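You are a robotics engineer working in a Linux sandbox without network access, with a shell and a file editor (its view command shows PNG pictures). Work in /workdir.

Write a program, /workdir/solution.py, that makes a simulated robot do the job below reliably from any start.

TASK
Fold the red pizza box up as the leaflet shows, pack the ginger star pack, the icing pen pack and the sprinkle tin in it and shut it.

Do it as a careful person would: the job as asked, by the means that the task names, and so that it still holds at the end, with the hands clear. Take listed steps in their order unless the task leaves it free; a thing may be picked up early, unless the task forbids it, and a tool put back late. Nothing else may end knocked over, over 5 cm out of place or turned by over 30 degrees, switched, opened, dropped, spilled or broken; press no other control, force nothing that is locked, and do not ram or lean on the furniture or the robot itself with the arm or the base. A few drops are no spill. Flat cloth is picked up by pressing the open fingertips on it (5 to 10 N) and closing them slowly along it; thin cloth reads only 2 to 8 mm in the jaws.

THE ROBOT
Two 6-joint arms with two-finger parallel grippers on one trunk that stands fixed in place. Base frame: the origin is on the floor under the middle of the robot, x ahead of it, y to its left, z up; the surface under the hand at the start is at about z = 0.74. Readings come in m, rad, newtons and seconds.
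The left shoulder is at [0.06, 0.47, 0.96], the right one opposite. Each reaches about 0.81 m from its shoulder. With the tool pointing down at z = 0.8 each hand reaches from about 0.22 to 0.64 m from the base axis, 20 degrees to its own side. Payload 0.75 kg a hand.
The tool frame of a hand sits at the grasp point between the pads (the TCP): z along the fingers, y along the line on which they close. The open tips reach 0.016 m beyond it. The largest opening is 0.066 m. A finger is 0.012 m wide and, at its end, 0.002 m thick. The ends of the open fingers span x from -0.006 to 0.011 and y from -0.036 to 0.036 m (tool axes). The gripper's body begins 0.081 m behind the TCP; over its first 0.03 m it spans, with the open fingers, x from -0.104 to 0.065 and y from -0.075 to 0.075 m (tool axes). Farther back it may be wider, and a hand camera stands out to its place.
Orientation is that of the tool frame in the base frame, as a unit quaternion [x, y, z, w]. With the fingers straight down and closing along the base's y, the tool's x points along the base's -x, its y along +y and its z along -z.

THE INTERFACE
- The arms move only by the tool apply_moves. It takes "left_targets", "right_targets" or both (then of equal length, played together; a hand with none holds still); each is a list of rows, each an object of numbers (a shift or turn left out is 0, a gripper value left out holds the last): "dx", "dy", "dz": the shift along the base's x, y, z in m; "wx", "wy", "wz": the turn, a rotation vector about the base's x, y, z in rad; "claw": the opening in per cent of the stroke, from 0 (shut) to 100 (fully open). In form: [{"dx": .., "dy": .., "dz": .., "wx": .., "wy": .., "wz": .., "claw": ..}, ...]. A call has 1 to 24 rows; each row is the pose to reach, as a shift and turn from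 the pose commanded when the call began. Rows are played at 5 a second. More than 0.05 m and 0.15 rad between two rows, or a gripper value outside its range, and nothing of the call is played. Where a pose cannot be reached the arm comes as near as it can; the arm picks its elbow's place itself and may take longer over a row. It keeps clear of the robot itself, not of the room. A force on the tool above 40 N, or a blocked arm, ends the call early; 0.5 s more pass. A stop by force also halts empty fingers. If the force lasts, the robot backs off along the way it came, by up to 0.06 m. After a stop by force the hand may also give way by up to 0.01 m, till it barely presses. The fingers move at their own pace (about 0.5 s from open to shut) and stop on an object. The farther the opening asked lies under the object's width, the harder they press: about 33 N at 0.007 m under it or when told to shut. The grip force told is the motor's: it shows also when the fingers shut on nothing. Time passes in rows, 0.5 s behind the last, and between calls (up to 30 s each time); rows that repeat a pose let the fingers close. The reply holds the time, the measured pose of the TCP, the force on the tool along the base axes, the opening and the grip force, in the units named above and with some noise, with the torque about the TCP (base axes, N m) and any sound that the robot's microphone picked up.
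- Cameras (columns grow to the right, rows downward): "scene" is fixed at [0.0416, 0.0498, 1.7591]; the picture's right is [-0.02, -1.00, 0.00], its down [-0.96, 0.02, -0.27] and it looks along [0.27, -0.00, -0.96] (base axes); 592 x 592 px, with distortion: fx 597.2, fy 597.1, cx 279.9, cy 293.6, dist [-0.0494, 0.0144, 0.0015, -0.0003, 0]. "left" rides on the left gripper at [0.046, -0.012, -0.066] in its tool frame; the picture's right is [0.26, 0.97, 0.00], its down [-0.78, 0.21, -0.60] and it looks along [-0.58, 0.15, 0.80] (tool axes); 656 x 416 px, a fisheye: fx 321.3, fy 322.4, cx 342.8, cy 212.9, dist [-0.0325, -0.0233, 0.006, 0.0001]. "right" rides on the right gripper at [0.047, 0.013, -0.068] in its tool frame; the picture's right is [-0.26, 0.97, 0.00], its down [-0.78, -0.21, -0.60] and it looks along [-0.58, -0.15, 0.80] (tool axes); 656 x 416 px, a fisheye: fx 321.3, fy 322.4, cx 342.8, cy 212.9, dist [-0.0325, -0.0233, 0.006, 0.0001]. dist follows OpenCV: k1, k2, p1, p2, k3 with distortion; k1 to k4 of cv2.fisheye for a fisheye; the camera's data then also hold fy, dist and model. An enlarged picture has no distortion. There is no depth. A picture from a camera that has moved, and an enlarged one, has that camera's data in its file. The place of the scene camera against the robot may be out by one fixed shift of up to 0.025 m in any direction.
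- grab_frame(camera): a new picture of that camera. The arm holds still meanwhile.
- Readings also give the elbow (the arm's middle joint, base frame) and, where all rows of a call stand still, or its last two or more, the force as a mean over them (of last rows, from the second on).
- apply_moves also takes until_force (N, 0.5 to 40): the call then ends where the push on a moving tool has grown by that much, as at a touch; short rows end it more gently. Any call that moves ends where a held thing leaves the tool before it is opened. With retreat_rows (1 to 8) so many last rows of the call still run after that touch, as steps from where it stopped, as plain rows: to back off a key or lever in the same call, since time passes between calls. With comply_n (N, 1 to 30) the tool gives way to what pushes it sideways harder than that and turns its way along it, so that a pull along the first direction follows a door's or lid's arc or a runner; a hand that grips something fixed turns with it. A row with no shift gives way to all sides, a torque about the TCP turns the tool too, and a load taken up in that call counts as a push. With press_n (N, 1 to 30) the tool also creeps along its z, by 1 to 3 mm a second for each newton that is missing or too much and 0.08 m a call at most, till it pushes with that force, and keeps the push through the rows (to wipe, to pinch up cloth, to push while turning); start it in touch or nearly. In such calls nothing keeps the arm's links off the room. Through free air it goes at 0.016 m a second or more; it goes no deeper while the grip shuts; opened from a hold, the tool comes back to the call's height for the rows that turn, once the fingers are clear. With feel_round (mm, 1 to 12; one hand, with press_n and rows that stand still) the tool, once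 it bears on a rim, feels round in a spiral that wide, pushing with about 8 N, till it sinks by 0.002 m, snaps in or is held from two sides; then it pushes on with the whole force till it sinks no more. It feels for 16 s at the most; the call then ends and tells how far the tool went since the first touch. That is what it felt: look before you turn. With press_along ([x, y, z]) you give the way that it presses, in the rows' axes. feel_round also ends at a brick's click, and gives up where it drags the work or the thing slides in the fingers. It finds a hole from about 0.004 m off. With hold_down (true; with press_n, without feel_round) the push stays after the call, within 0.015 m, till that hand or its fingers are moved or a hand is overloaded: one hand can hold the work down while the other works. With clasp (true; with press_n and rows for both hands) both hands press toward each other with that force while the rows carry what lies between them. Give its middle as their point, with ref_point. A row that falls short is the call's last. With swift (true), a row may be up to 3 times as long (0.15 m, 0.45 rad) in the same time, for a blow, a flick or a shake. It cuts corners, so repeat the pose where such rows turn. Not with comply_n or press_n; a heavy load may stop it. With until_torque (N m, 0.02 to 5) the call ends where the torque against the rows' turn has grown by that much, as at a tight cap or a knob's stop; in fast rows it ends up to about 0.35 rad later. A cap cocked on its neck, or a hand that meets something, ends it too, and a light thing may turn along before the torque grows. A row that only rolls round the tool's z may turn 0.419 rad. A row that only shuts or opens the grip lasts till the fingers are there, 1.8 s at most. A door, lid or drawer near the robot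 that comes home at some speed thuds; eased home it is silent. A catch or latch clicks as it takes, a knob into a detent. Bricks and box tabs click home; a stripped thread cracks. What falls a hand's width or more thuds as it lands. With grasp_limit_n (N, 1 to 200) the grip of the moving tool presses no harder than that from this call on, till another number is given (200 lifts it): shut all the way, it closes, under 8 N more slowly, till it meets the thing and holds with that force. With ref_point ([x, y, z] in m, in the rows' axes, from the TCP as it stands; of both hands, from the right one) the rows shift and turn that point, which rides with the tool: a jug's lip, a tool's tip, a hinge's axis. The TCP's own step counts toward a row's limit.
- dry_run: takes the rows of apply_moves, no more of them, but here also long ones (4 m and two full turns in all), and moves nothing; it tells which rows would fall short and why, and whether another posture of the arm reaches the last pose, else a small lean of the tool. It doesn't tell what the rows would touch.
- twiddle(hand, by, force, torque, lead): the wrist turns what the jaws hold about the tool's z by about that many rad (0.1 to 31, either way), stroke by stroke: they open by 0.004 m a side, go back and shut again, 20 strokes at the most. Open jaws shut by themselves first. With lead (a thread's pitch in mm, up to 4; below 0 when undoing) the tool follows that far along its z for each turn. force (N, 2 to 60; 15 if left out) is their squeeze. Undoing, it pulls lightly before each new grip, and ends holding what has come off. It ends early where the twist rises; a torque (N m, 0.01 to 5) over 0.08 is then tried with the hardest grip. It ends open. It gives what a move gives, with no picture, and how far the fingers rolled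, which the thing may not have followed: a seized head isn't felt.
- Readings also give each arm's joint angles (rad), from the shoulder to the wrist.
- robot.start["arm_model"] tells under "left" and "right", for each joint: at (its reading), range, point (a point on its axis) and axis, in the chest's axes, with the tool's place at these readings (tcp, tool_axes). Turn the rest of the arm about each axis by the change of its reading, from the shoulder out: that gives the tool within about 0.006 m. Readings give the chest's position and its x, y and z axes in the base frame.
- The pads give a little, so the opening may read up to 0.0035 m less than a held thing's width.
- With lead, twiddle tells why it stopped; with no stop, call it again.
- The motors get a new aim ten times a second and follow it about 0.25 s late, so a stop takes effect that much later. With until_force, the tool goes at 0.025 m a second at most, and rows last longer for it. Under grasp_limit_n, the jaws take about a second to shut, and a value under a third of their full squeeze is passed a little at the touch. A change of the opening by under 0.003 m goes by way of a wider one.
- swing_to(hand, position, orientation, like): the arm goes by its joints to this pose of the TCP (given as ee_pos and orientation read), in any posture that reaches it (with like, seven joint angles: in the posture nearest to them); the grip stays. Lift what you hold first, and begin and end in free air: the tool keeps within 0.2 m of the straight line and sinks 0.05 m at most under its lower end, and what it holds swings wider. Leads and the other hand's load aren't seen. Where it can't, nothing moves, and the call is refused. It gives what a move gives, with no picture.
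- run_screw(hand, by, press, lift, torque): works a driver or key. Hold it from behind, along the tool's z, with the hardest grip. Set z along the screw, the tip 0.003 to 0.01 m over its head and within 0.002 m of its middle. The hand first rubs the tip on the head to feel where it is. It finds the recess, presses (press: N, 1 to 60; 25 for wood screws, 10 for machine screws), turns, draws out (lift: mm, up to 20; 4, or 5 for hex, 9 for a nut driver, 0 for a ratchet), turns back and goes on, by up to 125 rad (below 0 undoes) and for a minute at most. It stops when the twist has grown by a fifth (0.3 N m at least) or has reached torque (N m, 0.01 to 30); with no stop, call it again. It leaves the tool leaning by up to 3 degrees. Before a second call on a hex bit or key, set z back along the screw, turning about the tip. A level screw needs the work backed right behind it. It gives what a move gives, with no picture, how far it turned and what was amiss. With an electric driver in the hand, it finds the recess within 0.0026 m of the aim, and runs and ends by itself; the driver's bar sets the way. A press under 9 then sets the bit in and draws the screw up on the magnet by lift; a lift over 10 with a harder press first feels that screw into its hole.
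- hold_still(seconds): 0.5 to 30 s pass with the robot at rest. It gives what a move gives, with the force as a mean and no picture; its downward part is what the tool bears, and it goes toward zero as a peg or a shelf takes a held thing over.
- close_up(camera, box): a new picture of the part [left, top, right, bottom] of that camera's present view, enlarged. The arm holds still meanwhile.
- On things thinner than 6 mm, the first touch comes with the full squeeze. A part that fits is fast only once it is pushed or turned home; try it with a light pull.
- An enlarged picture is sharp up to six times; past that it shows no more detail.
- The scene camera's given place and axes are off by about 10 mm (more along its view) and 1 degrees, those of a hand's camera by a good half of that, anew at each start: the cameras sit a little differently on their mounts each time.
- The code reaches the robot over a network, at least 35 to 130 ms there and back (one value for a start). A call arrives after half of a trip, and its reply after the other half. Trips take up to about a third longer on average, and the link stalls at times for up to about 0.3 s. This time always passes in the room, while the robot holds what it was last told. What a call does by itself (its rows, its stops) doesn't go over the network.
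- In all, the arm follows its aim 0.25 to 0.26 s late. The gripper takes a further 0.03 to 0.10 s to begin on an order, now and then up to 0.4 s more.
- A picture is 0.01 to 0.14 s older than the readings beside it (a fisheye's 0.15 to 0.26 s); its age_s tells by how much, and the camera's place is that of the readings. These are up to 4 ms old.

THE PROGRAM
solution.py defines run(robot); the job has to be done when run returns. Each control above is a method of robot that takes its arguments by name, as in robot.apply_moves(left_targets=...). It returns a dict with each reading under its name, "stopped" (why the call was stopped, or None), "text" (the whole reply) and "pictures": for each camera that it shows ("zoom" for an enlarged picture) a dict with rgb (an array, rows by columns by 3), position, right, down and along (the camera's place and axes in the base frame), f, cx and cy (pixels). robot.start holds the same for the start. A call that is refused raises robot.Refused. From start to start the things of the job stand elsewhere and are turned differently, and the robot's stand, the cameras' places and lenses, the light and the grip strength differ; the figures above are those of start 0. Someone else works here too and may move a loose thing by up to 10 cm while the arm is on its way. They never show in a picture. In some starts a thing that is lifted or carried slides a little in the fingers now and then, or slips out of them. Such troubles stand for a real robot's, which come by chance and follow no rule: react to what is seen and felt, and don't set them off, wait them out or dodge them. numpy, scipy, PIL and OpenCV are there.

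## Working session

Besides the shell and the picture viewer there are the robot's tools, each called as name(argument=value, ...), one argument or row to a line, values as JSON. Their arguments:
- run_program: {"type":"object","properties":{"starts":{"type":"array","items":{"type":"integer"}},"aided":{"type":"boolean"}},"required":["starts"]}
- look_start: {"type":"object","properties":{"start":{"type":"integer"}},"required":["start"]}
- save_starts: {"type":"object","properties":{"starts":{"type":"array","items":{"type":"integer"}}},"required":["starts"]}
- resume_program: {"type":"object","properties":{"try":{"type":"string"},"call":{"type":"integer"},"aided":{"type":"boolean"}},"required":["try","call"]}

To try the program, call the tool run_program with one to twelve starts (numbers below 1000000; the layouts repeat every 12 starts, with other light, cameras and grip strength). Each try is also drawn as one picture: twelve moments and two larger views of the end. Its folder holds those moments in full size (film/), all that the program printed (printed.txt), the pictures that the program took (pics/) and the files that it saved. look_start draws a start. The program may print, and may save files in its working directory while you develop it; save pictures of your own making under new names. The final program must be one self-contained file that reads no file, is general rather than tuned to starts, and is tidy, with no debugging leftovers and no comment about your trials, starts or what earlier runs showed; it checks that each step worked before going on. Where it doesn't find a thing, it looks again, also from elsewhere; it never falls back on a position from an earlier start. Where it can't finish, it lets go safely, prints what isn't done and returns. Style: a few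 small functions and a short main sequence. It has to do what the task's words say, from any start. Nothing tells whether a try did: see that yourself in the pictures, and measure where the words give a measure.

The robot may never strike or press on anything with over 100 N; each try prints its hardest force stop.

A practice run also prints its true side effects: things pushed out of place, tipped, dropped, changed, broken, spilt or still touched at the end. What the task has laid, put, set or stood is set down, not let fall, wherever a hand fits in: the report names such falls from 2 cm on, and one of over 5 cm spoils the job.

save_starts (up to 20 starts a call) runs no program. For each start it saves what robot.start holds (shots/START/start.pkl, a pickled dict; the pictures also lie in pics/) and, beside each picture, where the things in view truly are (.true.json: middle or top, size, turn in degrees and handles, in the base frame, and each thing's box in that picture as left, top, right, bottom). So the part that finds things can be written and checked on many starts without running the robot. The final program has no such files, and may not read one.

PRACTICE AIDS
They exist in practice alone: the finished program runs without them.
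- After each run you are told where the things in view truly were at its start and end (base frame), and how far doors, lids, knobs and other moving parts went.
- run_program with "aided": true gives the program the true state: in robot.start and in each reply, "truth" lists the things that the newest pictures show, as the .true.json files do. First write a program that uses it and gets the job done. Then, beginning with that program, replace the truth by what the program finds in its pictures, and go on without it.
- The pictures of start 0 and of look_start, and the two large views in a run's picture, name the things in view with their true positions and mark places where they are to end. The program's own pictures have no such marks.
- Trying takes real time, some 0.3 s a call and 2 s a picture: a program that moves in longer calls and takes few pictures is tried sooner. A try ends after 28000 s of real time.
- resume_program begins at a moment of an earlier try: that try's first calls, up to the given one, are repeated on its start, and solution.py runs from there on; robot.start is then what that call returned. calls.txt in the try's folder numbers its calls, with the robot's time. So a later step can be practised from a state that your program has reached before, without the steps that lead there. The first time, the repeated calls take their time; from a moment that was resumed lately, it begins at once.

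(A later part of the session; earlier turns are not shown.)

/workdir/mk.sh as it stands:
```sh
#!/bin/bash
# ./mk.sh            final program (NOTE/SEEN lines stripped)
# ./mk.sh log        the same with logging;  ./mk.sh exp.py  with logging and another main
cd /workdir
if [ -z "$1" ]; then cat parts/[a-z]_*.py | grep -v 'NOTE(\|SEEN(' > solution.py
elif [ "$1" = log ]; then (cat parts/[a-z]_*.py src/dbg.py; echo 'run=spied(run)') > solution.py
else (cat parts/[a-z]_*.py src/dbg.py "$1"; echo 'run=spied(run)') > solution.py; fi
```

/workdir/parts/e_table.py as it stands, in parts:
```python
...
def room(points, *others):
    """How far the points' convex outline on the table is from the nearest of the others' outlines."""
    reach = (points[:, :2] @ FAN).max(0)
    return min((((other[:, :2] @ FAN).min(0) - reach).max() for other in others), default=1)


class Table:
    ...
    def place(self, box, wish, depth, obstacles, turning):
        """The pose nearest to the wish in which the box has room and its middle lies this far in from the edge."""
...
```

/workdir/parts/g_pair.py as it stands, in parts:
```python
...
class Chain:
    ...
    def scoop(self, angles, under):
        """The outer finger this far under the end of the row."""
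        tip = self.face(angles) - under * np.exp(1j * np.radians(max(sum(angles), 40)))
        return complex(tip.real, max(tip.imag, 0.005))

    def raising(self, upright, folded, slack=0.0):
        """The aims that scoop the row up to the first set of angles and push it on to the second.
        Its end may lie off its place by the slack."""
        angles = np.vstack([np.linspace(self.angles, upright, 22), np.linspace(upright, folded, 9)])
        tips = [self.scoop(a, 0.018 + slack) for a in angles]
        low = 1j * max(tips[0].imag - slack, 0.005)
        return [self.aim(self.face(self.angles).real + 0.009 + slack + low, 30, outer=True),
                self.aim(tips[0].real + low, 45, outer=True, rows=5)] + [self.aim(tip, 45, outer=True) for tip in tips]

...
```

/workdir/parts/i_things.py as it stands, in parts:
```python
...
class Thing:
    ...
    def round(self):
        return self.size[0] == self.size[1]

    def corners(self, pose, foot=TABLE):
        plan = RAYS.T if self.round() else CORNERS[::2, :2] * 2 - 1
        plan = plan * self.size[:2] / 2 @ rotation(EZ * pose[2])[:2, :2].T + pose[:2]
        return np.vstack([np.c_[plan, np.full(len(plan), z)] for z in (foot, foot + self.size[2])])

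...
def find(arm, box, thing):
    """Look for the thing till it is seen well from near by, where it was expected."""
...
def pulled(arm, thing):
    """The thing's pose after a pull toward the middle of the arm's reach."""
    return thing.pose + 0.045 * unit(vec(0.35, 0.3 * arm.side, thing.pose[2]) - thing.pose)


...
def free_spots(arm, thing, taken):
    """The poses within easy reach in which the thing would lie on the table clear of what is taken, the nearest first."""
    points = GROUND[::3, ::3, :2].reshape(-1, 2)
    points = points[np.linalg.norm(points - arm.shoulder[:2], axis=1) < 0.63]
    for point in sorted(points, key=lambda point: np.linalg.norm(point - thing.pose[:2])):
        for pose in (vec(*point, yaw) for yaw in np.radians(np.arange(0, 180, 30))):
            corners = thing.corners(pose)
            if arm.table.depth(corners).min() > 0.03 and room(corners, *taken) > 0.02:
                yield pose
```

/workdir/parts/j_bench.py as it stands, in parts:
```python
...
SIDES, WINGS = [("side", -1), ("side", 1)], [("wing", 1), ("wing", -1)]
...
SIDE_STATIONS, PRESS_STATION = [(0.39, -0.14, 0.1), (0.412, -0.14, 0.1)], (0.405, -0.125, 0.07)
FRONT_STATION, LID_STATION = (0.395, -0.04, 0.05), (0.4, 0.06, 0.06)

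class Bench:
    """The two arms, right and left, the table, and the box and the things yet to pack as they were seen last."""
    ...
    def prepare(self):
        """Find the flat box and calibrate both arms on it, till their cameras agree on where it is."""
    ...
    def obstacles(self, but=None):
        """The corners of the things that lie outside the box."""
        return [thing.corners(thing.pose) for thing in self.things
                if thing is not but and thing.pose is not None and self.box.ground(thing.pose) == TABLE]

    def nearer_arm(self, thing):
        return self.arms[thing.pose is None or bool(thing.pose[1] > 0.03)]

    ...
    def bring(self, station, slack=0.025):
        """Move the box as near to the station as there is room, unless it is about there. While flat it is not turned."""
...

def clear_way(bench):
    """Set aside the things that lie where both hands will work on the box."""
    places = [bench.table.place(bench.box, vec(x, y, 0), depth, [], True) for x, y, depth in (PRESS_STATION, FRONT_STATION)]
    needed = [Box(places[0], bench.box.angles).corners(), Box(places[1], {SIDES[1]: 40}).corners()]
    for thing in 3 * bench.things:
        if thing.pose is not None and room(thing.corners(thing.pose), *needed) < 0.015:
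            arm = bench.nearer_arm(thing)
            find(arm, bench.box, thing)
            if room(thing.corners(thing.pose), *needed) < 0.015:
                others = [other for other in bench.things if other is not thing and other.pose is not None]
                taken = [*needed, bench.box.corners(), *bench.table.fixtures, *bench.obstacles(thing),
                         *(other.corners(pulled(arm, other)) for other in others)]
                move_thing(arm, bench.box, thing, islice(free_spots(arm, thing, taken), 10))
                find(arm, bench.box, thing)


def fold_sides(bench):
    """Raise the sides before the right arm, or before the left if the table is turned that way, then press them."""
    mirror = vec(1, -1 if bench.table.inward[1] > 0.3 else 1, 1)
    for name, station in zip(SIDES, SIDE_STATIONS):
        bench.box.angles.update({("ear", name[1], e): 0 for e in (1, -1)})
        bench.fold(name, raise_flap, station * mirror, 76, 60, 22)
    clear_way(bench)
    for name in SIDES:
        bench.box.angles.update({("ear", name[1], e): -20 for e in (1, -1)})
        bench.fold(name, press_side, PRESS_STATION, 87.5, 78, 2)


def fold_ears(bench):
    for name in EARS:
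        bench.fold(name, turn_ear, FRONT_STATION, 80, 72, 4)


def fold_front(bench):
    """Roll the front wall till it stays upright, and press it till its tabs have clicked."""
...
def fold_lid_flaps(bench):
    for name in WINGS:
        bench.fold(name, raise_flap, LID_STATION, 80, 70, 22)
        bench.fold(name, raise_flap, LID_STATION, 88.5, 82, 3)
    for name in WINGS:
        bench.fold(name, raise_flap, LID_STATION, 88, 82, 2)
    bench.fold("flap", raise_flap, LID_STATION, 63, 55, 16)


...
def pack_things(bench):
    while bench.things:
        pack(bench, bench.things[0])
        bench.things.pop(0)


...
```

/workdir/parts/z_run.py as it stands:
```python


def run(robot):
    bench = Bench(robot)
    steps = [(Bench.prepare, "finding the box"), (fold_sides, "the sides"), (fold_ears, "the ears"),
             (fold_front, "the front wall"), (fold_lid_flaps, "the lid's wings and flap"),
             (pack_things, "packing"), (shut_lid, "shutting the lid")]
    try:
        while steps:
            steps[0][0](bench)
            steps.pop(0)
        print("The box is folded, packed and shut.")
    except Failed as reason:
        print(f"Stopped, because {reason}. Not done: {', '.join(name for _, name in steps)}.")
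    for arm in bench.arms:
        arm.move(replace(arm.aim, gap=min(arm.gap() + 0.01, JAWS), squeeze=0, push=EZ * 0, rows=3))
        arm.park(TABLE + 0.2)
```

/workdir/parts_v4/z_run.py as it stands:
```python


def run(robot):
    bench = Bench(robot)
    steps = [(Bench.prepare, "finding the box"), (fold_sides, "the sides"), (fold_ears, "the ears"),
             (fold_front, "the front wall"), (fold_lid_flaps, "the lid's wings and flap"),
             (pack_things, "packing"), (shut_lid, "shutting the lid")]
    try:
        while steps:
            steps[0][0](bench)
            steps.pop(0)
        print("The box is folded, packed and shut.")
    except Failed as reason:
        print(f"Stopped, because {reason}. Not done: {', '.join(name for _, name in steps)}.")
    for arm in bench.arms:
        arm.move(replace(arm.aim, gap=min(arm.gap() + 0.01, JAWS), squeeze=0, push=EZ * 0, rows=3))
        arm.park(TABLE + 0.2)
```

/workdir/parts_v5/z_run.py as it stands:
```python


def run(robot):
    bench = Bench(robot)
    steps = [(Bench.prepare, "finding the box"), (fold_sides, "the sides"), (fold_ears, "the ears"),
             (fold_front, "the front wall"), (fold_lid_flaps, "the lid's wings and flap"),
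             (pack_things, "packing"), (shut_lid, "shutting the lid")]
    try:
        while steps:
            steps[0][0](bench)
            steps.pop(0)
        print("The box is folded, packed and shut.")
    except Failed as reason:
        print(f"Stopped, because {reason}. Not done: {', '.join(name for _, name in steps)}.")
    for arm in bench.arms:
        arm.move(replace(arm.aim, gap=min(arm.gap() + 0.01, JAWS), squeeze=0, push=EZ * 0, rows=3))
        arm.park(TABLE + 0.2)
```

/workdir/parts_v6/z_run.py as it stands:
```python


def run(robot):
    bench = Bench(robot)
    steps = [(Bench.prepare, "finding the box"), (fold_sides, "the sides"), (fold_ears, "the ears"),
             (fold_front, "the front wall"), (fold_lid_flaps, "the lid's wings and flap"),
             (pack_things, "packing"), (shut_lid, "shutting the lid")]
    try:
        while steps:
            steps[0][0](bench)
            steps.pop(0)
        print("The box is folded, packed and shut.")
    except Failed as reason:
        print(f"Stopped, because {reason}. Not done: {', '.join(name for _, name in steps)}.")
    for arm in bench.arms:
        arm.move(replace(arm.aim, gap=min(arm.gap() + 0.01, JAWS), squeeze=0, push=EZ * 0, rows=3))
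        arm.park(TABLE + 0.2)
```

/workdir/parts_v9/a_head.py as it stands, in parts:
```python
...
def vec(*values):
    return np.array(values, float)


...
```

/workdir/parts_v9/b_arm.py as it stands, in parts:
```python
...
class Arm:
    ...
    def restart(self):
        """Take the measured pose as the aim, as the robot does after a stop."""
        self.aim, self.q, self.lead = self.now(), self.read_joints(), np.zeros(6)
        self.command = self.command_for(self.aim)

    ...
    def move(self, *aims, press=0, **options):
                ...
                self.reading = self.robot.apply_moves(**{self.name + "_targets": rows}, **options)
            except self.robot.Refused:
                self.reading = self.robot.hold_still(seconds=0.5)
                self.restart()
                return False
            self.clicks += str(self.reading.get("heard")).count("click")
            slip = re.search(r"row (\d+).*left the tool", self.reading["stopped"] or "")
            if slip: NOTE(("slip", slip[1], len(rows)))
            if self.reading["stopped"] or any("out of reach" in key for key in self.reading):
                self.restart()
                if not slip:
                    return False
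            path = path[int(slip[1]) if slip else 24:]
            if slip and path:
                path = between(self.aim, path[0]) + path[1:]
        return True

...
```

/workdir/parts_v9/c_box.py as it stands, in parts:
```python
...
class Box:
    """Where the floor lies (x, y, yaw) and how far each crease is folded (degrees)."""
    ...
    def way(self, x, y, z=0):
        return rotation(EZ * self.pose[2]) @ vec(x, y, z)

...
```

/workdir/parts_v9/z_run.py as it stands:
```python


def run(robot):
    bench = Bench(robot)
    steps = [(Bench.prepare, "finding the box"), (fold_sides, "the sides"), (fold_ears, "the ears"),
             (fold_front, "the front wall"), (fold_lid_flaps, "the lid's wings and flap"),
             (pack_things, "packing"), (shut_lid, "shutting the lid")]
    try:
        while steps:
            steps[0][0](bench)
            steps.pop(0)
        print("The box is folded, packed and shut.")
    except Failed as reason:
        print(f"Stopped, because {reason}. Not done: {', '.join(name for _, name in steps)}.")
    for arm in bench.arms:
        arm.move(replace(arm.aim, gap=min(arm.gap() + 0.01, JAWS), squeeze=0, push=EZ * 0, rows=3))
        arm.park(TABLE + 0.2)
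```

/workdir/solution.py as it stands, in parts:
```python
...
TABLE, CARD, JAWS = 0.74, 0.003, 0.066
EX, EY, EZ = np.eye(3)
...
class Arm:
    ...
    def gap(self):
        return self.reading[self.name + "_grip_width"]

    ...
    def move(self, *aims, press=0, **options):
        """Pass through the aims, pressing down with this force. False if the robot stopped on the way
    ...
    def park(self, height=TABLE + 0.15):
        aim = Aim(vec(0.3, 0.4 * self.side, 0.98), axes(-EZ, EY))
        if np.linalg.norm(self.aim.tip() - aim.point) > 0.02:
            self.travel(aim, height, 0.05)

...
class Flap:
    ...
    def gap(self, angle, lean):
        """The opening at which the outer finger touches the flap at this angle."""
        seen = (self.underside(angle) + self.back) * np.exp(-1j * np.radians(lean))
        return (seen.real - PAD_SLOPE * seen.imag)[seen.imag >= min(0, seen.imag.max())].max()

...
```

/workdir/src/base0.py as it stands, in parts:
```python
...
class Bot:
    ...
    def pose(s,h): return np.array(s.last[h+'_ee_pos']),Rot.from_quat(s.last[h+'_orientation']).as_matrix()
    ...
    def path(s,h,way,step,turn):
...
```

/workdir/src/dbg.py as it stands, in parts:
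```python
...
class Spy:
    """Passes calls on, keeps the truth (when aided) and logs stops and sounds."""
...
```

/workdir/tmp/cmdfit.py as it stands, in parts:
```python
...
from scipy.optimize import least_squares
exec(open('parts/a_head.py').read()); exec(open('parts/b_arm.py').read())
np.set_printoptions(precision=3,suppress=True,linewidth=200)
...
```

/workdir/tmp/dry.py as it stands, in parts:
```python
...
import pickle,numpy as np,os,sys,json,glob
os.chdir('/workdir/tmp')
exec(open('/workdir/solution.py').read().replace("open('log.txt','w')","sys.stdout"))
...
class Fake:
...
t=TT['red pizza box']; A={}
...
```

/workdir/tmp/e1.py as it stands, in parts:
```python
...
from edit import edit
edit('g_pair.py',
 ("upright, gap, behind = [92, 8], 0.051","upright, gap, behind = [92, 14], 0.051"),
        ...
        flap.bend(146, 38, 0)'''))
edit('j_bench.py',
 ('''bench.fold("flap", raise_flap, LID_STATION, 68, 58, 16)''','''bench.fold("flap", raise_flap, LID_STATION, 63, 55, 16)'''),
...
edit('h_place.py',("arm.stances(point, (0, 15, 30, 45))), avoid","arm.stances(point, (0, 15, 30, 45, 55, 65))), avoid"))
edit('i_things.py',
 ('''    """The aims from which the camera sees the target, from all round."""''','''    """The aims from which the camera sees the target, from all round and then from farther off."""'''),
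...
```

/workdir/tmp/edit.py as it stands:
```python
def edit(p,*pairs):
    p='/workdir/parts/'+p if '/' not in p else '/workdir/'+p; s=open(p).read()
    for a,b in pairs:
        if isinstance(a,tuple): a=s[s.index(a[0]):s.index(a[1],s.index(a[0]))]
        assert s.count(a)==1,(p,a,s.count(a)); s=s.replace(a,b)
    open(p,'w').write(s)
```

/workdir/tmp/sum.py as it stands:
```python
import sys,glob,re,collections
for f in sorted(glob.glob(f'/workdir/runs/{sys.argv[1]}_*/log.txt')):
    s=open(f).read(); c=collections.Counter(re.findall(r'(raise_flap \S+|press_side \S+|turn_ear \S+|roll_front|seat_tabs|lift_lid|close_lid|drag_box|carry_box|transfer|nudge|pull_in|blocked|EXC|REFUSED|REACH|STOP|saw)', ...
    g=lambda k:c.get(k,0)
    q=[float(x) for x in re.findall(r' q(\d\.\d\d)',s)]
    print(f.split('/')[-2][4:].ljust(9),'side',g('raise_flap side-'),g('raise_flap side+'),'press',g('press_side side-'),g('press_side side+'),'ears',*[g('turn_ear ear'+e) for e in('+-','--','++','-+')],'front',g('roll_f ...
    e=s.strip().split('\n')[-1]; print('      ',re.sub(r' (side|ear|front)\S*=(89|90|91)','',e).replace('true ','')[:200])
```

```bash
cd /workdir; grep -A12 'lift_lid' runs/057_start114/log.txt | cut -c1-330; tail -5 runs/057_start114/calls.txt | cut -c1-200; ls runs/057_start114/pics | tail -12; python3 tmp/sum.py 057
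```

```text
 #62 err(1 -0 0) [saw 0.444] [lies -25 21 -74 -28]lift_lid [c 0.6]
     lifted lid=13 flap=57 | r [   4 -202  205] e[ 1 -1  2] w2 G33 F[-6 -9 -2] => #63 t2417 q0.83 402 69 1 back=8 lid=7 | T back=14 lid=-1 flap=68 | err [ 3 -3  0] ear--=5 back=-6 ear-+=-4 lid=8 top=-14 ear+-=5 inner=4
close_lid <STOP row 24 (right hand): the force on the tool passed its limit at 4>
     ajar lid=-10 flap=72 | r [   5 -162  194] e[0 0 0] w56 G0 F[ 0  0 -2]
     shut back=72 flap=69 | l [ 22 135 114] e[43 28 25] w0 G24 F[ 6 -1 -3] => #64 t2480 q0.70 438 117 8 back=15 lid=11 | T back=31 lid=-15 | err [ 2 -3  0] ear--=4 back=-17 ear-+=-4 lid=26 top=-14 ear+-=4 inner=4 flap=8
 [goal 0.4 0.06 0]carry_box => #65 t2514 q0.69 403 61 1  | T  | err [ 1 -3  0] ear--=6 back=-11 ear-+=-4 lid=23 top=-14 ear+-=4 inner=4 flap=8
close_lid
     ajar back=90 lid=51 | r [ -1 -73  62] e[-3  3 -2] w52 G1 F[-3 -5  6] (90 53 68: 0 7) (90 56 68: 24 1) (90 57 106: 28 0) (90 59 112: 30 -1) (89 66 116: 29 -1) (89 73 115: 28 -1) (89 80 110: 25 -1) (89 80 110: 25 -1)
     tucked lid=80 flap=110 | l [ 3 57 71] e[ 1 -1  1] w31 G2 F[0 1 1]
     shut lid=91 flap=89 | l [ 1 70 56] e[-1  3  0] w26 G1 F[ 1 -2 14] => #66 t2616 q0.78 403 62 1 back=90 lid=99 | T back=88 lid=92 | err [ 2 -3  0] ear--=7 ear-+=-4 lid=7 top=-15 ear+-=5 inner=4 flap=-11

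END t2634 real2799 ear--=91 side-=90 back=88 wing-=96 ear-+=90 lid=92 front=90 top=92 ear+-=91 side+=90 inner=88 flap=88 wing+=95 ear++=90 true [-2. 39.] z16 yaw0 tilt0 true [ 2. -7.] z13 yaw0 tilt0 true [ -3. -52.] z16 yaw-64 tilt0
1209 2625.9 s apply_moves
1210 2627.1 s apply_moves
1211 2632.5 s apply_moves
1212 2633.3 s apply_moves
1213 2634.0 s apply_moves
956_right.json
956_right.png
957_left.json
957_left.png
973_right.json
973_right.png
974_left.json
974_left.png
991_right.json
991_right.png
992_left.json
992_left.png
start103  side 5 4 press 1 1 ears 1 1 1 1 front 1 1 wing 5 4 flap 3 pack 3 2 2 10 lid 1 1 0 mv 2 8 stop 0 qmin 0.8
       END t2365 real2529 top=91 back=88 inner=88 wing-=93 lid=92 wing+=94 flap=88 [-0. 37.] z16 yaw0 tilt0 [-3. -8.] z13 yaw0 tilt0 [ -1. -59.] z16 yaw73 tilt0
start108  side 6 7 press 1 1 ears 1 1 1 1 front 1 1 wing 5 4 flap 4 pack 3 2 0 8 lid 1 1 0 mv 3 9 stop 0 REACH2 qmin 0.79
       END t2422 real2605 back=88 top=89 inner=90 lid=91 wing-=92 wing+=93 flap=88 [-1. 39.] z16 yaw0 tilt0 [-4. -6.] z13 yaw0 tilt0 [  0. -57.] z16 yaw52 tilt0
start109  side 5 5 press 1 2 ears 1 1 1 1 front 1 1 wing 5 4 flap 3 pack 3 2 0 8 lid 1 1 0 mv 2 8 stop 0 qmin 0.79
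       END t2212 real2250 back=88 top=89 inner=90 lid=91 wing-=93 flap=89 wing+=92 [-4. 38.] z16 yaw0 tilt0 [-1. -7.] z13 yaw0 tilt0 [ -3. -57.] z16 yaw-77 tilt0
start110  side 5 8 press 1 1 ears 1 1 1 1 front 1 1 wing 5 4 flap 3 pack 4 2 0 9 lid 1 1 0 mv 3 9 stop 1 qmin 0.75
       END t2384 real2617 top=90 back=88 ear--=92 inner=89 ear+-=92 lid=90 wing-=95 flap=89 wing+=97 [-0. 37.] z16 yaw0 tilt0 [ 5. -8.] z13 yaw0 tilt0 [  0. -55.] z16 yaw81 tilt0
start111  side 5 6 press 1 1 ears 1 1 1 1 front 1 1 wing 6 4 flap 3 pack 3 2 0 8 lid 1 1 0 mv 3 8 stop 0 qmin 0.72
       END t2251 real2295 top=91 back=88 ear--=92 inner=88 lid=92 wing-=96 flap=88 wing+=96 [ 2. 38.] z16 yaw0 tilt0 [-3. -7.] z13 yaw0 tilt0 [ -1. -56.] z16 yaw80 tilt0
start112  side 5 5 press 1 1 ears 1 1 1 1 front 1 1 wing 5 5 flap 3 pack 4 3 0 10 lid 1 1 0 mv 2 7 stop 2 qmin 0.73
       END t2346 real2387 back=88 top=91 wing-=97 inner=88 lid=92 flap=87 wing+=96 [ 3. 41.] z16 yaw0 tilt0 [ 1. -4.] z13 yaw0 tilt0 [  0. -58.] z16 yaw-69 tilt0
start114  side 5 5 press 1 1 ears 1 1 1 1 front 1 1 wing 5 6 flap 4 pack 3 2 0 8 lid 1 2 0 mv 2 13 stop 2 qmin 0.69
       END t2634 real2799 back=88 wing-=96 lid=92 top=92 inner=88 flap=88 wing+=95 [-2. 39.] z16 yaw0 tilt0 [ 2. -7.] z13 yaw0 tilt0 [ -3. -52.] z16 yaw-64 tilt0
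start44   side 7 6 press 1 1 ears 1 1 1 1 front 1 1 wing 4 5 flap 4 pack 5 2 2 14 lid 1 1 0 mv 11 15 stop 1 qmin 0.63
       END t2908 real3155 back=87 lid=90 wing+=95 top=85 inner=94 wing-=93 flap=90 [ 1. 38.] z16 yaw-0 tilt0 [-2. -7.] z13 yaw-0 tilt0 [ -2. -60.] z16 yaw27 tilt0
start68   side 8 5 press 0 0 ears 0 0 0 0 front 0 0 wing 0 0 flap 0 pack 0 0 0 1 lid 0 0 0 mv 7 5 stop 0 qmin 0.76
       END t1126 real1097 ear+-=-10 side+=86 side-=84 ear++=-10 [-17. 293.] z13 yaw43 tilt0 [-154.  148.] z10 yaw-4 tilt0 [-147.  236.] z13 yaw32 tilt0
start98   side 5 6 press 1 1 ears 1 1 1 1 front 1 1 wing 5 5 flap 4 pack 4 2 0 9 lid 1 1 0 mv 3 8 stop 1 qmin 0.8
       END t2349 real2384 top=91 inner=88 back=88 wing-=92 lid=91 flap=88 wing+=96 [-5. 39.] z16 yaw0 tilt0 [-1. -6.] z13 yaw0 tilt0 [ -4. -59.] z16 yaw81 tilt0
```

View /workdir/runs/057_start68/film.png

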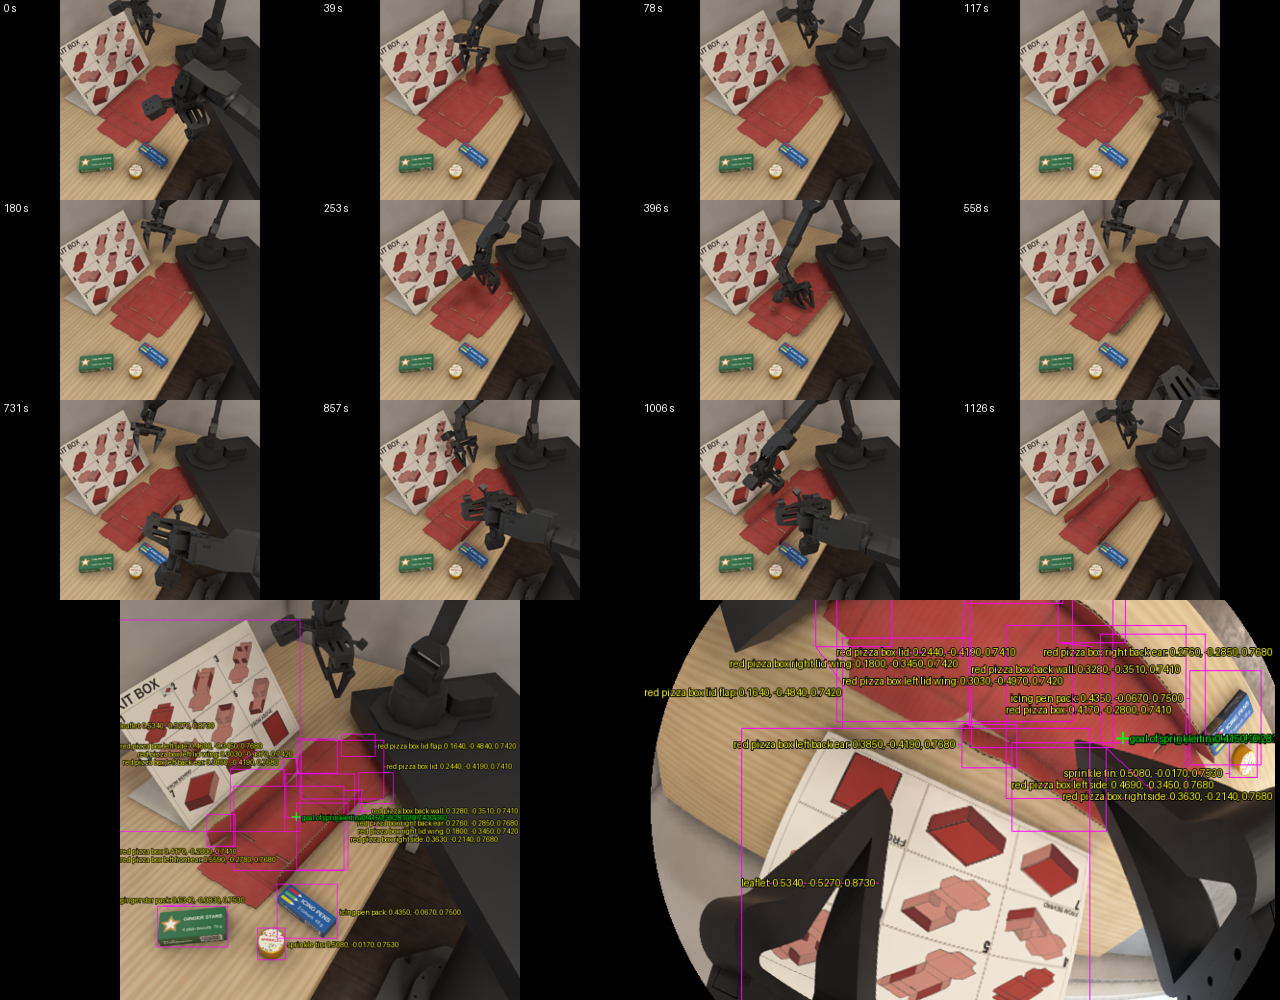

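```bash
cd /workdir; awk '$2>2405 && $2<2485' runs/057_start114/calls.txt | cut -c1-150; ls runs/057_start114/film; echo; awk '$2>2170 && $2<2240' runs/056_start98/calls.txt | cut -c1-150 | tr '\n' ';'
```

```text
1116 2409.0 s apply_moves
1117 2409.8 s apply_moves
1118 2415.2 s apply_moves
1119 2416.5 s apply_moves
1120 2417.3 s apply_moves
1121 2417.4 s grab_frame
1122 2417.5 s grab_frame
1123 2423.7 s apply_moves
1124 2428.9 s apply_moves
1125 2429.7 s apply_moves
1126 2430.6 s apply_moves
1127 2431.4 s apply_moves
1128 2432.2 s apply_moves
1129 2433.0 s apply_moves
1130 2434.2 s apply_moves
1131 2435.4 s apply_moves
1132 2440.6 s apply_moves
1133 2442.0 s apply_moves
1134 2447.4 s apply_moves
1135 2453.0 s apply_moves
1136 2454.5 s apply_moves
1137 2456.3 s apply_moves
1138 2457.1 s apply_moves
1139 2459.3 s apply_moves
1140 2460.7 s apply_moves
1141 2466.1 s apply_moves
1142 2470.7 s apply_moves
1143 2471.5 s apply_moves
1144 2472.3 s apply_moves
1145 2477.7 s apply_moves
1146 2479.2 s apply_moves
1147 2480.0 s apply_moves
1148 2480.1 s grab_frame
1149 2480.2 s grab_frame
00_0s.png
01_53s.png
02_110s.png
03_243s.png
04_388s.png
05_606s.png
06_834s.png
07_1036s.png
08_1275s.png
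09_1743s.png
10_2152s.png
11_2634s.png

1007 2173.8 s apply_moves;1008 2174.6 s apply_moves;1009 2180.2 s apply_moves;1010 2181.6 s apply_moves;1011 2182.3 s apply_moves;1012 2182.4 s grab_frame;1013 2182.5 s grab_frame;1014 2191.2 s apply_moves;1015 2196.4 s apply_moves;1016 2197.1 s apply_moves;1017 2198.3 s apply_moves;1018 2199.4 s apply_moves;1019 2205.0 s apply_moves;1020 2205.7 s apply_moves;1021 2207.1 s apply_moves;1022 2212.5 s apply_moves;1023 2217.9 s apply_moves;1024 2223.3 s apply_moves;1025 2225.4 s apply_moves;1026 2227.0 s apply_moves;1027 2232.4 s apply_moves;1028 2236.3 s apply_moves;1029 2237.9 s apply_moves;1030 2239.5 s apply_moves;
```

```bash
cd /workdir; cat > tmp/e2.py <<'EOF'
import sys; sys.path.insert(0,'/workdir/tmp')
from edit import edit
edit('g_pair.py',
 ('''        Its end may lie off its place by the slack."""
        angles = np.vstack([np.linspace(self.angles, upright, 22), np.linspace(upright, folded, 9)])
        tips = [self.scoop(a, 0.018 + slack) for a in angles]
''','''        Its end may lie off its place by the slack; the finger gives that up on the way, or a flap would wedge in the jaws."""
        angles = np.vstack([np.linspace(self.angles, upright, 22), np.linspace(upright, folded, 9)])
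        tips = [self.scoop(a, 0.018 + np.interp(sum(a - self.angles), (20, 45), (slack, 0))) for a in angles]
'''))
edit('j_bench.py',('LID_STATION, 63, 55, 16','LID_STATION, 65, 55, 16'))
edit('b_arm.py',('''            if self.reading["stopped"] or any(''','''            if self.reading["stopped"] and not slip:
                self.other.reading = self.reading
                self.other.restart()
            if self.reading["stopped"] or any('''))
EOF
python3 tmp/e2.py; ./mk.sh log
sed 's/^rb=Fake(N).*//' tmp/dry.py > tmp/dry0.py; cat > tmp/cw.py <<'EOF'
import sys; sys.argv=['x','8']
exec(open('/workdir/tmp/dry0.py').read())
rb=Spy(Fake(8)); b=Bench(rb); b.prepare()
A.update({('side',1):87,('side',-1):84}); b.box=Box(vec(.423,-.271,np.radians(-50)),dict(A))
for th,p in zip(b.things,[[0.636, -0.071, 3.016], [0.436, -0.058, 2.196], [0.509, -0.007, 1.603]]): th.pose=vec(*p)
_mt=move_thing
def move_thing(arm,box,thing,goals):
    goals=list(goals); print(thing.name,len(goals),[g.round(2) for g in goals[:3]]); _mt(arm,box,thing,goals)
clear_way(b)
print([t.pose for t in b.things])
EOF
OMP_NUM_THREADS=1 python3 tmp/cw.py 2>&1 | tail -20 | cut -c1-200
```

```text
 => #0 t122 q0.90 422 -311 -50 
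 [saw 1]icing pen pack 10 [array([ 0.06, -0.43,  1.05]), array([ 0.07, -0.44,  1.57]), array([ 0.07, -0.46,  1.57])]
 [c -0.5]Traceback (most recent call last):
  File "/workdir/tmp/cw.py", line 9, in <module>
    clear_way(b)
    ~~~~~~~~~^^^
  File "<string>", line 1663, in clear_way
  File "/workdir/tmp/cw.py", line 8, in move_thing
    goals=list(goals); print(thing.name,len(goals),[g.round(2) for g in goals[:3]]); _mt(arm,box,thing,goals)
                                                                                     ~~~^^^^^^^^^^^^^^^^^^^^^
  File "<string>", line 1534, in move_thing
  File "<string>", line 364, in choose
Failed: the hands cannot get there
```

```bash
cd /workdir; cat > tmp/e3.py <<'EOF'
import sys; sys.path.insert(0,'/workdir/tmp')
from edit import edit
edit('j_bench.py',
 (("def clear_way(","def fold_sides("),'''def set_aside(bench, thing, needed):
    """Carry the thing clear of the needed places. If there is no room for that, the box makes way."""
    arm, others = bench.nearer_arm(thing), [other for other in bench.things if other is not thing and other.pose is not None]
    taken = [*needed, bench.box.corners(), *bench.table.fixtures, *bench.obstacles(thing),
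             *(other.corners(pulled(arm, other)) for other in others)]
    try:
        move_thing(arm, bench.box, thing, islice(free_spots(arm, thing, taken), 10))
    except Failed:
        bench.bring(WAITING_STATION)
    find(arm, bench.box, thing)


def clear_way(bench):
    """Set aside the things that lie where both hands will work on the box."""
    places = [bench.table.place(bench.box, vec(x, y, 0), depth, [], True) for x, y, depth in (PRESS_STATION, FRONT_STATION)]
    needed = [Box(places[0], bench.box.angles).corners(), Box(places[1], {SIDES[1]: 40}).corners()]
    for thing in 4 * bench.things:
        if thing.pose is not None and room(thing.corners(thing.pose), *needed) < 0.015:
            find(bench.nearer_arm(thing), bench.box, thing)
            if room(thing.corners(thing.pose), *needed) < 0.015:
                set_aside(bench, thing, needed)


'''),
 ("FRONT_STATION, LID_STATION = (0.395, -0.04, 0.05), (0.4, 0.06, 0.06)","FRONT_STATION, LID_STATION, WAITING_STATION = (0.395, -0.04, 0.05), (0.4, 0.06, 0.06), (0.335, -0.3, 0.1)"))
edit('i_things.py',("points = points[np.linalg.norm(points - arm.shoulder[:2], axis=1) < 0.63]","points = points[np.abs(np.linalg.norm(points - arm.shoulder[:2], axis=1) - 0.45) < 0.18]"))
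EOF
python3 tmp/e3.py; ./mk.sh log; cat > tmp/cw.py <<'EOF'
import sys; P=[float(v) for v in sys.argv[1:]]; sys.argv=['x','8']
exec(open('/workdir/tmp/dry0.py').read())
rb=Spy(Fake(8)); b=Bench(rb); b.prepare()
A.update({('side',1):87,('side',-1):84}); b.box=Box(vec(P[0],P[1],np.radians(P[2])),dict(A))
for th,p in zip(b.things,[[0.636, -0.071, 3.016], [0.436, -0.058, 2.196], [0.509, -0.007, 1.603]]): th.pose=vec(*p)
_mt=move_thing
def move_thing(arm,box,thing,goals):
    goals=list(goals); print(thing.name,len(goals),[g.round(2) for g in goals[:1]]); _mt(arm,box,thing,goals)
fold_sides(b); fold_ears(b); fold_front(b); fold_lid_flaps(b); pack_things(b)
print('OK')
EOF
export OMP_NUM_THREADS=1; (python3 tmp/cw.py .423 -.271 -50 > tmp/a.txt 2>&1 & python3 tmp/cw.py .39 -.30 -45 > tmp/b.txt 2>&1; wait); for f in tmp/a.txt tmp/b.txt; do grep -v '^     \|raise_flap\|turn_ear' $f | cut -c1-170; echo; done
```

```text
 => #0 t122 q0.90 422 -311 -50 
 [saw 1]icing pen pack 10 [array([ 0.3 , -0.62,  1.57])]
 [c 0.7]
transfer
 [c 0.6]
transfer
press_side side-
press_side side+ [c 0.7]
 [goal 0.406 -0.0507 0]carry_box => #4 t381 q0.90 406 -51 0 
roll_front [c 0.6]carry_box [c 0.5]
roll_front [c 0.6] [c 0.5]
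roll_front [c 0.6] [c 0.5]
seat_tabs
 [goal 0.456 -0.0134 -0.0873]carry_box => #13 t884 q0.90 456 -13 -5 
 [goal 0.456 -0.0134 0]carry_box => #16 t973 q0.90 456 -13 0 
 [goal 0.466 -0.00339 0]carry_box => #19 t1068 q0.90 466 -3 0 

pack ginger star pack => #35 t1557 q0.90 466 -3 0 
 [goal 0.405 -0.125 -0.0873]carry_box => #36 t1579 q0.90 405 -125 -5 
 [saw 1] [lies 167 284 46 102]ginger star pack 1 [array([ 0.41, -0.11, -0.09])]

pull_in [c 0.3] => #37 t1616 q0.90 405 -125 -5 
 [saw 1] [lies 134 251 15 71]ginger star pack 1 [array([ 0.41, -0.11, -0.09])]

pull_in [c 0.7] => #38 t1637 q0.90 405 -125 -5 
 [saw 1] [lies 102 219 -16 40]ginger star pack 1 [array([ 0.41, -0.11, -0.09])]
 [c 0.5]
transfer
 [saw 1] [lies -58 58 -6 46]
nudge
 [saw 1] [lies -58 58 14 66]
pack icing pen pack => #41 t1737 q0.90 405 -125 -5 
 [saw 1] [lies -83 -35 -563 -450]icing pen pack 1 [array([ 0.4 , -0.15, -0.09])]

transfer <LEAF 18 r [ 0.3  -0.62  0.81]> <LEAF 12 r [ 0.3  -0.62  0.8 ]> <LEAF 9 r [ 0.3  -0.62  0.78]> <LEAF 3 r [ 0.3  -0.62  0.77]> <LEAF 0 r [ 0.3  -0.62  0.76]> <LEA
 [saw 1] [lies -55 55 -44 -7]
nudge
 [saw 1] [lies -55 55 -24 14]
pack sprinkle tin => #44 t1816 q0.90 405 -125 -5 
 [saw 1] [lies 220 266 -129 -83]sprinkle tin 1 [array([ 0.4 , -0.18, -0.09])]

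transfer
 [saw 1] [lies -23 23 -79 -33]OK

 => #0 t122 q0.90 422 -311 -50 
 [saw 1]icing pen pack 10 [array([ 0.63, -0.22,  1.57])]
 [c 0.7]
transfer
 [c 0.7]
transfer
press_side side-
press_side side+ [c 0.7]
 [goal 0.406 -0.0507 0]carry_box => #4 t381 q0.90 406 -51 0 
roll_front [c 0.6]carry_box [c 0.5]
roll_front [c 0.6] [c 0.5]
roll_front [c 0.6] [c 0.5]
seat_tabs
 [goal 0.456 -0.0134 -0.175]carry_box => #13 t873 q0.90 456 -13 -10 
 [goal 0.466 -0.00339 0]carry_box => #17 t988 q0.90 466 -3 0 

pack ginger star pack => #34 t1520 q0.90 466 -3 0 
 [goal 0.405 -0.125 -0.0873]carry_box => #35 t1542 q0.90 405 -125 -5 
 [saw 1] [lies 167 284 46 102]ginger star pack 1 [array([ 0.41, -0.11, -0.09])]

pull_in [c 0.3] => #36 t1579 q0.90 405 -125 -5 
 [saw 1] [lies 134 251 15 71]ginger star pack 1 [array([ 0.41, -0.11, -0.09])]

pull_in [c 0.7] => #37 t1600 q0.90 405 -125 -5 
 [saw 1] [lies 102 219 -16 40]ginger star pack 1 [array([ 0.41, -0.11, -0.09])]
 [c 0.5]
transfer
 [saw 1] [lies -58 58 -6 46]
nudge
 [saw 1] [lies -58 58 14 66]
pack icing pen pack => #40 t1700 q0.90 405 -125 -5 
 [saw 1] [lies 179 260 -166 -50]icing pen pack 1 [array([ 0.4 , -0.15, -0.09])]
 [c 0.7]
transfer <LEAF 17 r [ 0.61 -0.25  0.77]> <LEAF 11 r [ 0.61 -0.25  0.75]>
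 [saw 1] [lies -55 55 -44 -7]
nudge
 [saw 1] [lies -55 55 -24 14]
pack sprinkle tin => #43 t1780 q0.90 405 -125 -5 
 [saw 1] [lies -70 -24 -528 -482]sprinkle tin 1 [array([ 0.4 , -0.18, -0.09])]

transfer <LEAF 14 r [ 0.31 -0.62  0.82]> <LEAF 5 r [ 0.31 -0.62  0.8 ]> <LEAF -5 r [ 0.31 -0.62  0.78]> <LEAF -14 r [ 0.31 -0.62  0.75]>
 [saw 1] [lies -23 23 -79 -33]OK
```

```bash
cd /workdir; cat > tmp/e4.py <<'EOF'
import sys; sys.path.insert(0,'/workdir/tmp')
from edit import edit
edit('j_bench.py',
 (("def set_aside(","def fold_sides("),'''def set_aside(bench, thing, needed):
    """Carry the thing clear of the needed places. A box that it keeps from its station draws back to make room."""
    if np.linalg.norm(bench.box.pose[:2] - PRESS_STATION[:2]) > 0.08:
        bench.bring(WAITING_STATION, 0.015)
    arm, others = bench.nearer_arm(thing), [other for other in bench.things if other is not thing and other.pose is not None]
    taken = [*needed, bench.box.corners(), *bench.table.fixtures, *bench.obstacles(thing),
             *(other.corners(pulled(arm, other)) for other in others)]
    find(arm, bench.box, thing)
    if room(thing.corners(thing.pose), *needed) < 0.015:
        with suppress(Failed):
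            move_thing(arm, bench.box, thing, islice(free_spots(arm, thing, taken), 10))
        find(arm, bench.box, thing)


def clear_way(bench):
    """Set aside the things that lie where both hands will work on the box."""
    places = [bench.table.place(bench.box, vec(x, y, 0), depth, [], True) for x, y, depth in (PRESS_STATION, FRONT_STATION)]
    needed = [Box(places[0], bench.box.angles).corners(), Box(places[1], {SIDES[1]: 40}).corners()]
    for thing in 3 * bench.things:
        if thing.pose is not None and room(thing.corners(thing.pose), *needed) < 0.015:
            set_aside(bench, thing, needed)


'''))
edit('i_things.py',("points = points[np.abs(np.linalg.norm(points - arm.shoulder[:2], axis=1) - 0.45) < 0.18]",
"points = points[(np.linalg.norm(points - arm.shoulder[:2], axis=1) < 0.63) & (np.linalg.norm(points - thing.pose[:2], axis=1) < 0.35)]"))
EOF
python3 tmp/e4.py; ./mk.sh log; sed -i 's/^fold_sides(b); .*/fold_sides(b); print([t.pose.round(3) for t in b.things])/' tmp/cw.py
export OMP_NUM_THREADS=1; (python3 tmp/cw.py .423 -.271 -50 > tmp/a.txt 2>&1 & python3 tmp/cw.py .39 -.30 -45 > tmp/b.txt 2>&1; wait; python3 tmp/cw.py .317 -.271 -27 > tmp/c.txt 2>&1 & python3 tmp/cw.py .34 -.29 -38 > tmp/d.txt 2>&1; wait); for f in tmp/[abcd].txt; do grep -v '^     \|raise_flap\|turn_ear' $f | cut -c1-170; echo; done; grep -h -B3 -A8 -m1 '^transfer' runs/057_start44/log.txt | cut -c1-200
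```

```text
 => #0 t122 q0.90 422 -311 -50 
 [goal 0.345 -0.32 -0.698]carry_box => #1 t142 q0.90 345 -320 -40 
 [goal 0.335 -0.3 -0.524]carry_box => #2 t159 q0.90 335 -300 -30 
 [saw 1]icing pen pack 10 [array([ 0.58, -0.2 ,  1.57])]
 [c 0.7]
transfer
 [saw 1]sprinkle tin 10 [array([ 0.65, -0.25,  0.  ])]
 [c 0.7]
transfer
press_side side-
press_side side+ [c 0.7]
[array([ 0.636, -0.071,  3.016]), array([ 0.578, -0.204,  1.571]), array([ 0.65 , -0.252,  1.571])]
OK

 => #0 t122 q0.90 422 -311 -50 
 [goal 0.335 -0.3 -0.524]carry_box => #1 t142 q0.90 335 -300 -30 
 [saw 1]icing pen pack 10 [array([ 0.58, -0.2 ,  1.57])]
 [c 0.7]
transfer
 [saw 1]sprinkle tin 10 [array([ 0.65, -0.25,  0.  ])]
 [c 0.7]
transfer
press_side side-
press_side side+ [c 0.7]
[array([ 0.636, -0.071,  3.016]), array([ 0.578, -0.204,  1.571]), array([ 0.65 , -0.252,  1.571])]
OK

 => #0 t122 q0.90 422 -311 -50 
 [goal 0.335 -0.3 -0.524]carry_box => #1 t141 q0.90 335 -300 -30 
 [saw 1]icing pen pack 10 [array([ 0.58, -0.2 ,  1.57])]
 [c 0.7]
transfer
 [saw 1]sprinkle tin 10 [array([ 0.65, -0.25,  0.  ])]
 [c 0.7]
transfer
press_side side-
press_side side+ [c 0.7]
[array([ 0.636, -0.071,  3.016]), array([ 0.578, -0.204,  1.571]), array([ 0.65 , -0.252,  1.571])]
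OK

 => #0 t122 q0.90 422 -311 -50 
 [goal 0.335 -0.3 -0.524]carry_box => #1 t141 q0.90 335 -300 -30 
 [saw 1]icing pen pack 10 [array([ 0.58, -0.2 ,  1.57])]
 [c 0.7]
transfer
 [saw 1]sprinkle tin 10 [array([ 0.65, -0.25,  0.  ])]
 [c 0.7]
transfer
press_side side-
press_side side+ [c 0.7]
[array([ 0.636, -0.071,  3.016]), array([ 0.578, -0.204,  1.571]), array([ 0.65 , -0.252,  1.571])]
OK

raise_flap side+ o134 w13 G0, => #26 t982 q0.80 325 -287 -29 side+=69 | T side+=69 ear--=4 | err  
raise_flap side+ o141 w21 G10, d141 w21 G2, => #27 t1026 q0.83 320 -282 -26 side+=82 | T side+=82 | err  
 #28 err(-2 -0 1) [saw 0.874] [c 0.7]
transfer
     gripped  | r [ 12 250   5] e[ 0  0 -1] w37 G31 F[ 5  4 -1]  true [ 13. 251.] z10 yaw-29 tilt0
     carried  | r [210 159  40] e[ 0  0 -1] w37 G31 F[-4 -3  0]  true [210. 159.] z45 yaw-65 tilt0
     set  | r [209 158   5] e[-1 -1 -1] w37 G32 F[-9 -2  7]  true [209. 158.] z10 yaw-65 tilt0 #29 err(0 1 -1) [saw 0.662] #30 err(-4 1 0) [saw 0.725] [c 0.7]
transfer
     gripped  | r [ 51 330  13] e[-1  3  1] w44 G32 F[1 0 1]  true [ 53. 330.] z13 yaw8 tilt0
     carried  | r [285 171  48] e[1 1 1] w44 G32 F[ 2  0 -4]  true [284. 170.] z49 yaw-38 tilt0
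     set  | r [283 169  13] e[-2 -1  1] w44 G32 F[-2 -1  4]  true [283. 168.] z13 yaw-38 tilt0 #31 err(-3 1 0) [saw 0.42] [goal 0.395 -0.115 -0.0873]carry_box => #32 t1151 q0.76 395 -109 -5  | T  | er
press_side side-
```

```bash
cd /workdir; cat > tmp/e5.py <<'EOF'
import sys; sys.path.insert(0,'/workdir/tmp')
from edit import edit
edit('z_run.py',('''        arm.move(replace(arm.aim, gap=min(arm.gap() + 0.01, JAWS), squeeze=0, push=EZ * 0, rows=3))
        arm.park(TABLE + 0.2)''','''        with suppress(Failed):
            arm.move(replace(arm.aim, gap=min(arm.gap() + 0.01, JAWS), squeeze=0, push=EZ * 0, rows=3))
            arm.park(TABLE + 0.2)'''))
EOF
python3 tmp/e5.py; ./mk.sh; python3 -m py_compile solution.py; wc solution.py; awk 'length>120{print FILENAME":"FNR": "length": "$0}' parts/*.py; python3 -m pyflakes solution.py 2>&1 | head; python3 - <<'EOF'
import ast,re
s=open('/workdir/solution.py').read(); t=ast.parse(s)
names=[n.name for n in ast.walk(t) if isinstance(n,(ast.FunctionDef,ast.ClassDef))]+[x.id for n in t.body if isinstance(n,ast.Assign) for tt in n.targets for x in ast.walk(tt) if isinstance(x,ast.Name)]
print([n for n in set(names) if len(re.findall(r'\b'+n+r'\b',s))<2])
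for f in ast.walk(t):
    if isinstance(f,ast.FunctionDef):
        st={x.id for x in ast.walk(f) if isinstance(x,ast.Name) and isinstance(x.ctx,ast.Store)}|{a.arg for a in f.args.args}; ld={x.id for x in ast.walk(f) if isinstance(x,ast.Name) and isinstance(x.ctx,ast.Load)}
        if st-ld-{'_','self'}: print(f.name,st-ld-{'_','self'})
        if f.end_lineno-f.lineno>24: print('long',f.name,f.end_lineno-f.lineno)
print(re.findall(r'\n{4,}',s))
EOF
```

```text
 1740 11128 87843 solution.py
parts/b_arm.py:9: 121: BODY = np.array([[(-25, -78, -111), (25, 78, -81)], [(-110, -27, -130), (25, 27, -81)], [(25, -35, -111), (68, 35, -60)],
parts/b_arm.py:10: 128:                  [(-35, -35, -240), (35, 35, -111)], [(-25, -27, -81), (25, 27, -50)], [(-13, -15, -50), (16, 15, -18)]]) / 1000
parts/b_arm.py:155: 124:             gaps = [np.min(hull[:, 2]) - TABLE, np.maximum(hull[:, 0] - 0.19, hull[:, 2] - 0.84).min(), aim.distance(avoid)]
parts/b_arm.py:256: 122:             drawn = (lifted.shifted((self.shoulder - a.point) * vec(1, 1, 0) * part) for part in np.arange(0, 0.3, 0.015))
parts/d_see.py:162: 126:     return placed(climb(overlap, vec(*box.at(*middle * 1000)[:2], box.pose[2]), reach * vec(1, 1, 4), np.log2(reach / 0.001)))
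parts/f_fold.py:17: 122:         self.out, self.width, self.back = box.way(*np.cross(EZ, panel.axis)), self.underside(self.angle).real.max(), 0.007
parts/f_fold.py:81: 123:             shrink = max(self.back, 0) * (np.cos(np.radians(self.angle)) - np.cos(np.radians(self.angle + 1.1 * lean + 3)))
parts/f_fold.py:83: 132:             path.append(self.aim(lean, first - shrink, HOLD, squeeze=first - shrink - held).shifted(-self.out * DRAW * lean / LEAN))
parts/f_fold.py:106: 123:         back = [replace(over, push=-EZ * 8, rows=2), replace(leaning, push=-EZ * 6, rows=6), self.aim(10, wide, 4, rows=5)]
parts/g_pair.py:45: 126:             yield arm, aims, [replace(aim, push=aim.push / 2, rows=2) for aim, angle in zip(aims, angles) if angle > 92][::-1]
parts/g_pair.py:59: 124:                     for angle, x, gap in zip(angles, np.linspace(95, 101, 12), np.interp(angles, (-58, 20), (JAWS, 0.036)))]
parts/g_pair.py:125: 126:         Its end may lie off its place by the slack; the finger gives that up on the way, or a flap would wedge in the jaws."""
parts/g_pair.py:183: 122:     return aims[:-14] + [replace(aim, push=-chain.out * 3 - EZ * 4) for aim in aims[-14:]] + rolling(chain, CREASE + ROLL)
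parts/g_pair.py:209: 129:     arm, (chain, aims) = arms[1], choose_chain(arms[1], box.bent(dict(zip(FRONT, (6, 3, 3))) if flat else {}), FRONT, front_path)
parts/g_pair.py:309: 125:     holder.move(holder.aim.shifted(EZ * 0.004, push=EZ * 0, rows=2), holder.aim.shifted(box.way(0, 0.07, 0.03), push=EZ * 0))
parts/g_pair.py:311: 125:     going = going and holder.travel(aims[0], TABLE + 0.21, 0.002) and steer_in(holder, aims[:-2]) and holder.move(*aims[-2:])
parts/h_place.py:28: 125:     arm, _, way = choose(((arm, grips(*way, 3), way) for way in ways for arm in arms), avoid=rims[rims[:, 2] > TABLE + 0.08])
parts/i_things.py:9: 123:     """A pack or a round tin: its size, its colours in various lights (HSV ranges of top and side), its row in the box (mm)
parts/i_things.py:39: 121:         pose = min((vec(*middle[:2], yaw) for yaw in np.radians(np.arange(0, 180, 10))), key=lambda p: np.std(misses(p)))
parts/i_things.py:82: 136:     outs = [(slant, turn(EZ, heading) @ EX) for headings in ((180, 0), (90, 270)) for slant in (0.45, 0.8, 1.2) for heading in headings]
parts/i_things.py:155: 127:         return [Aim(box.at(np.clip(x.mean(), -10, 10), edge - lead, 1000 * (CARD + thing.size[2]) - 12), tool, 0.05, rows=rows)
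parts/i_things.py:190: 122:     """The poses within easy reach in which the thing would lie on the table clear of what is taken, the nearest first."""
parts/i_things.py:192: 138:     points = points[(np.linalg.norm(points - arm.shoulder[:2], axis=1) < 0.63) & (np.linalg.norm(points - thing.pose[:2], axis=1) < 0.35)]
parts/j_bench.py:77: 122:         """Move the box as near to the station as there is room, unless it is about there. While flat it is not turned."""
parts/j_bench.py:110: 125:     arm, others = bench.nearer_arm(thing), [other for other in bench.things if other is not thing and other.pose is not None]
parts/j_bench.py:122: 124:     places = [bench.table.place(bench.box, vec(x, y, 0), depth, [], True) for x, y, depth in (PRESS_STATION, FRONT_STATION)]
python3.13: No module named pyflakes
['run']
long cut_blank 28
long move 31
['\n\n\n\n', '\n\n\n\n']
```

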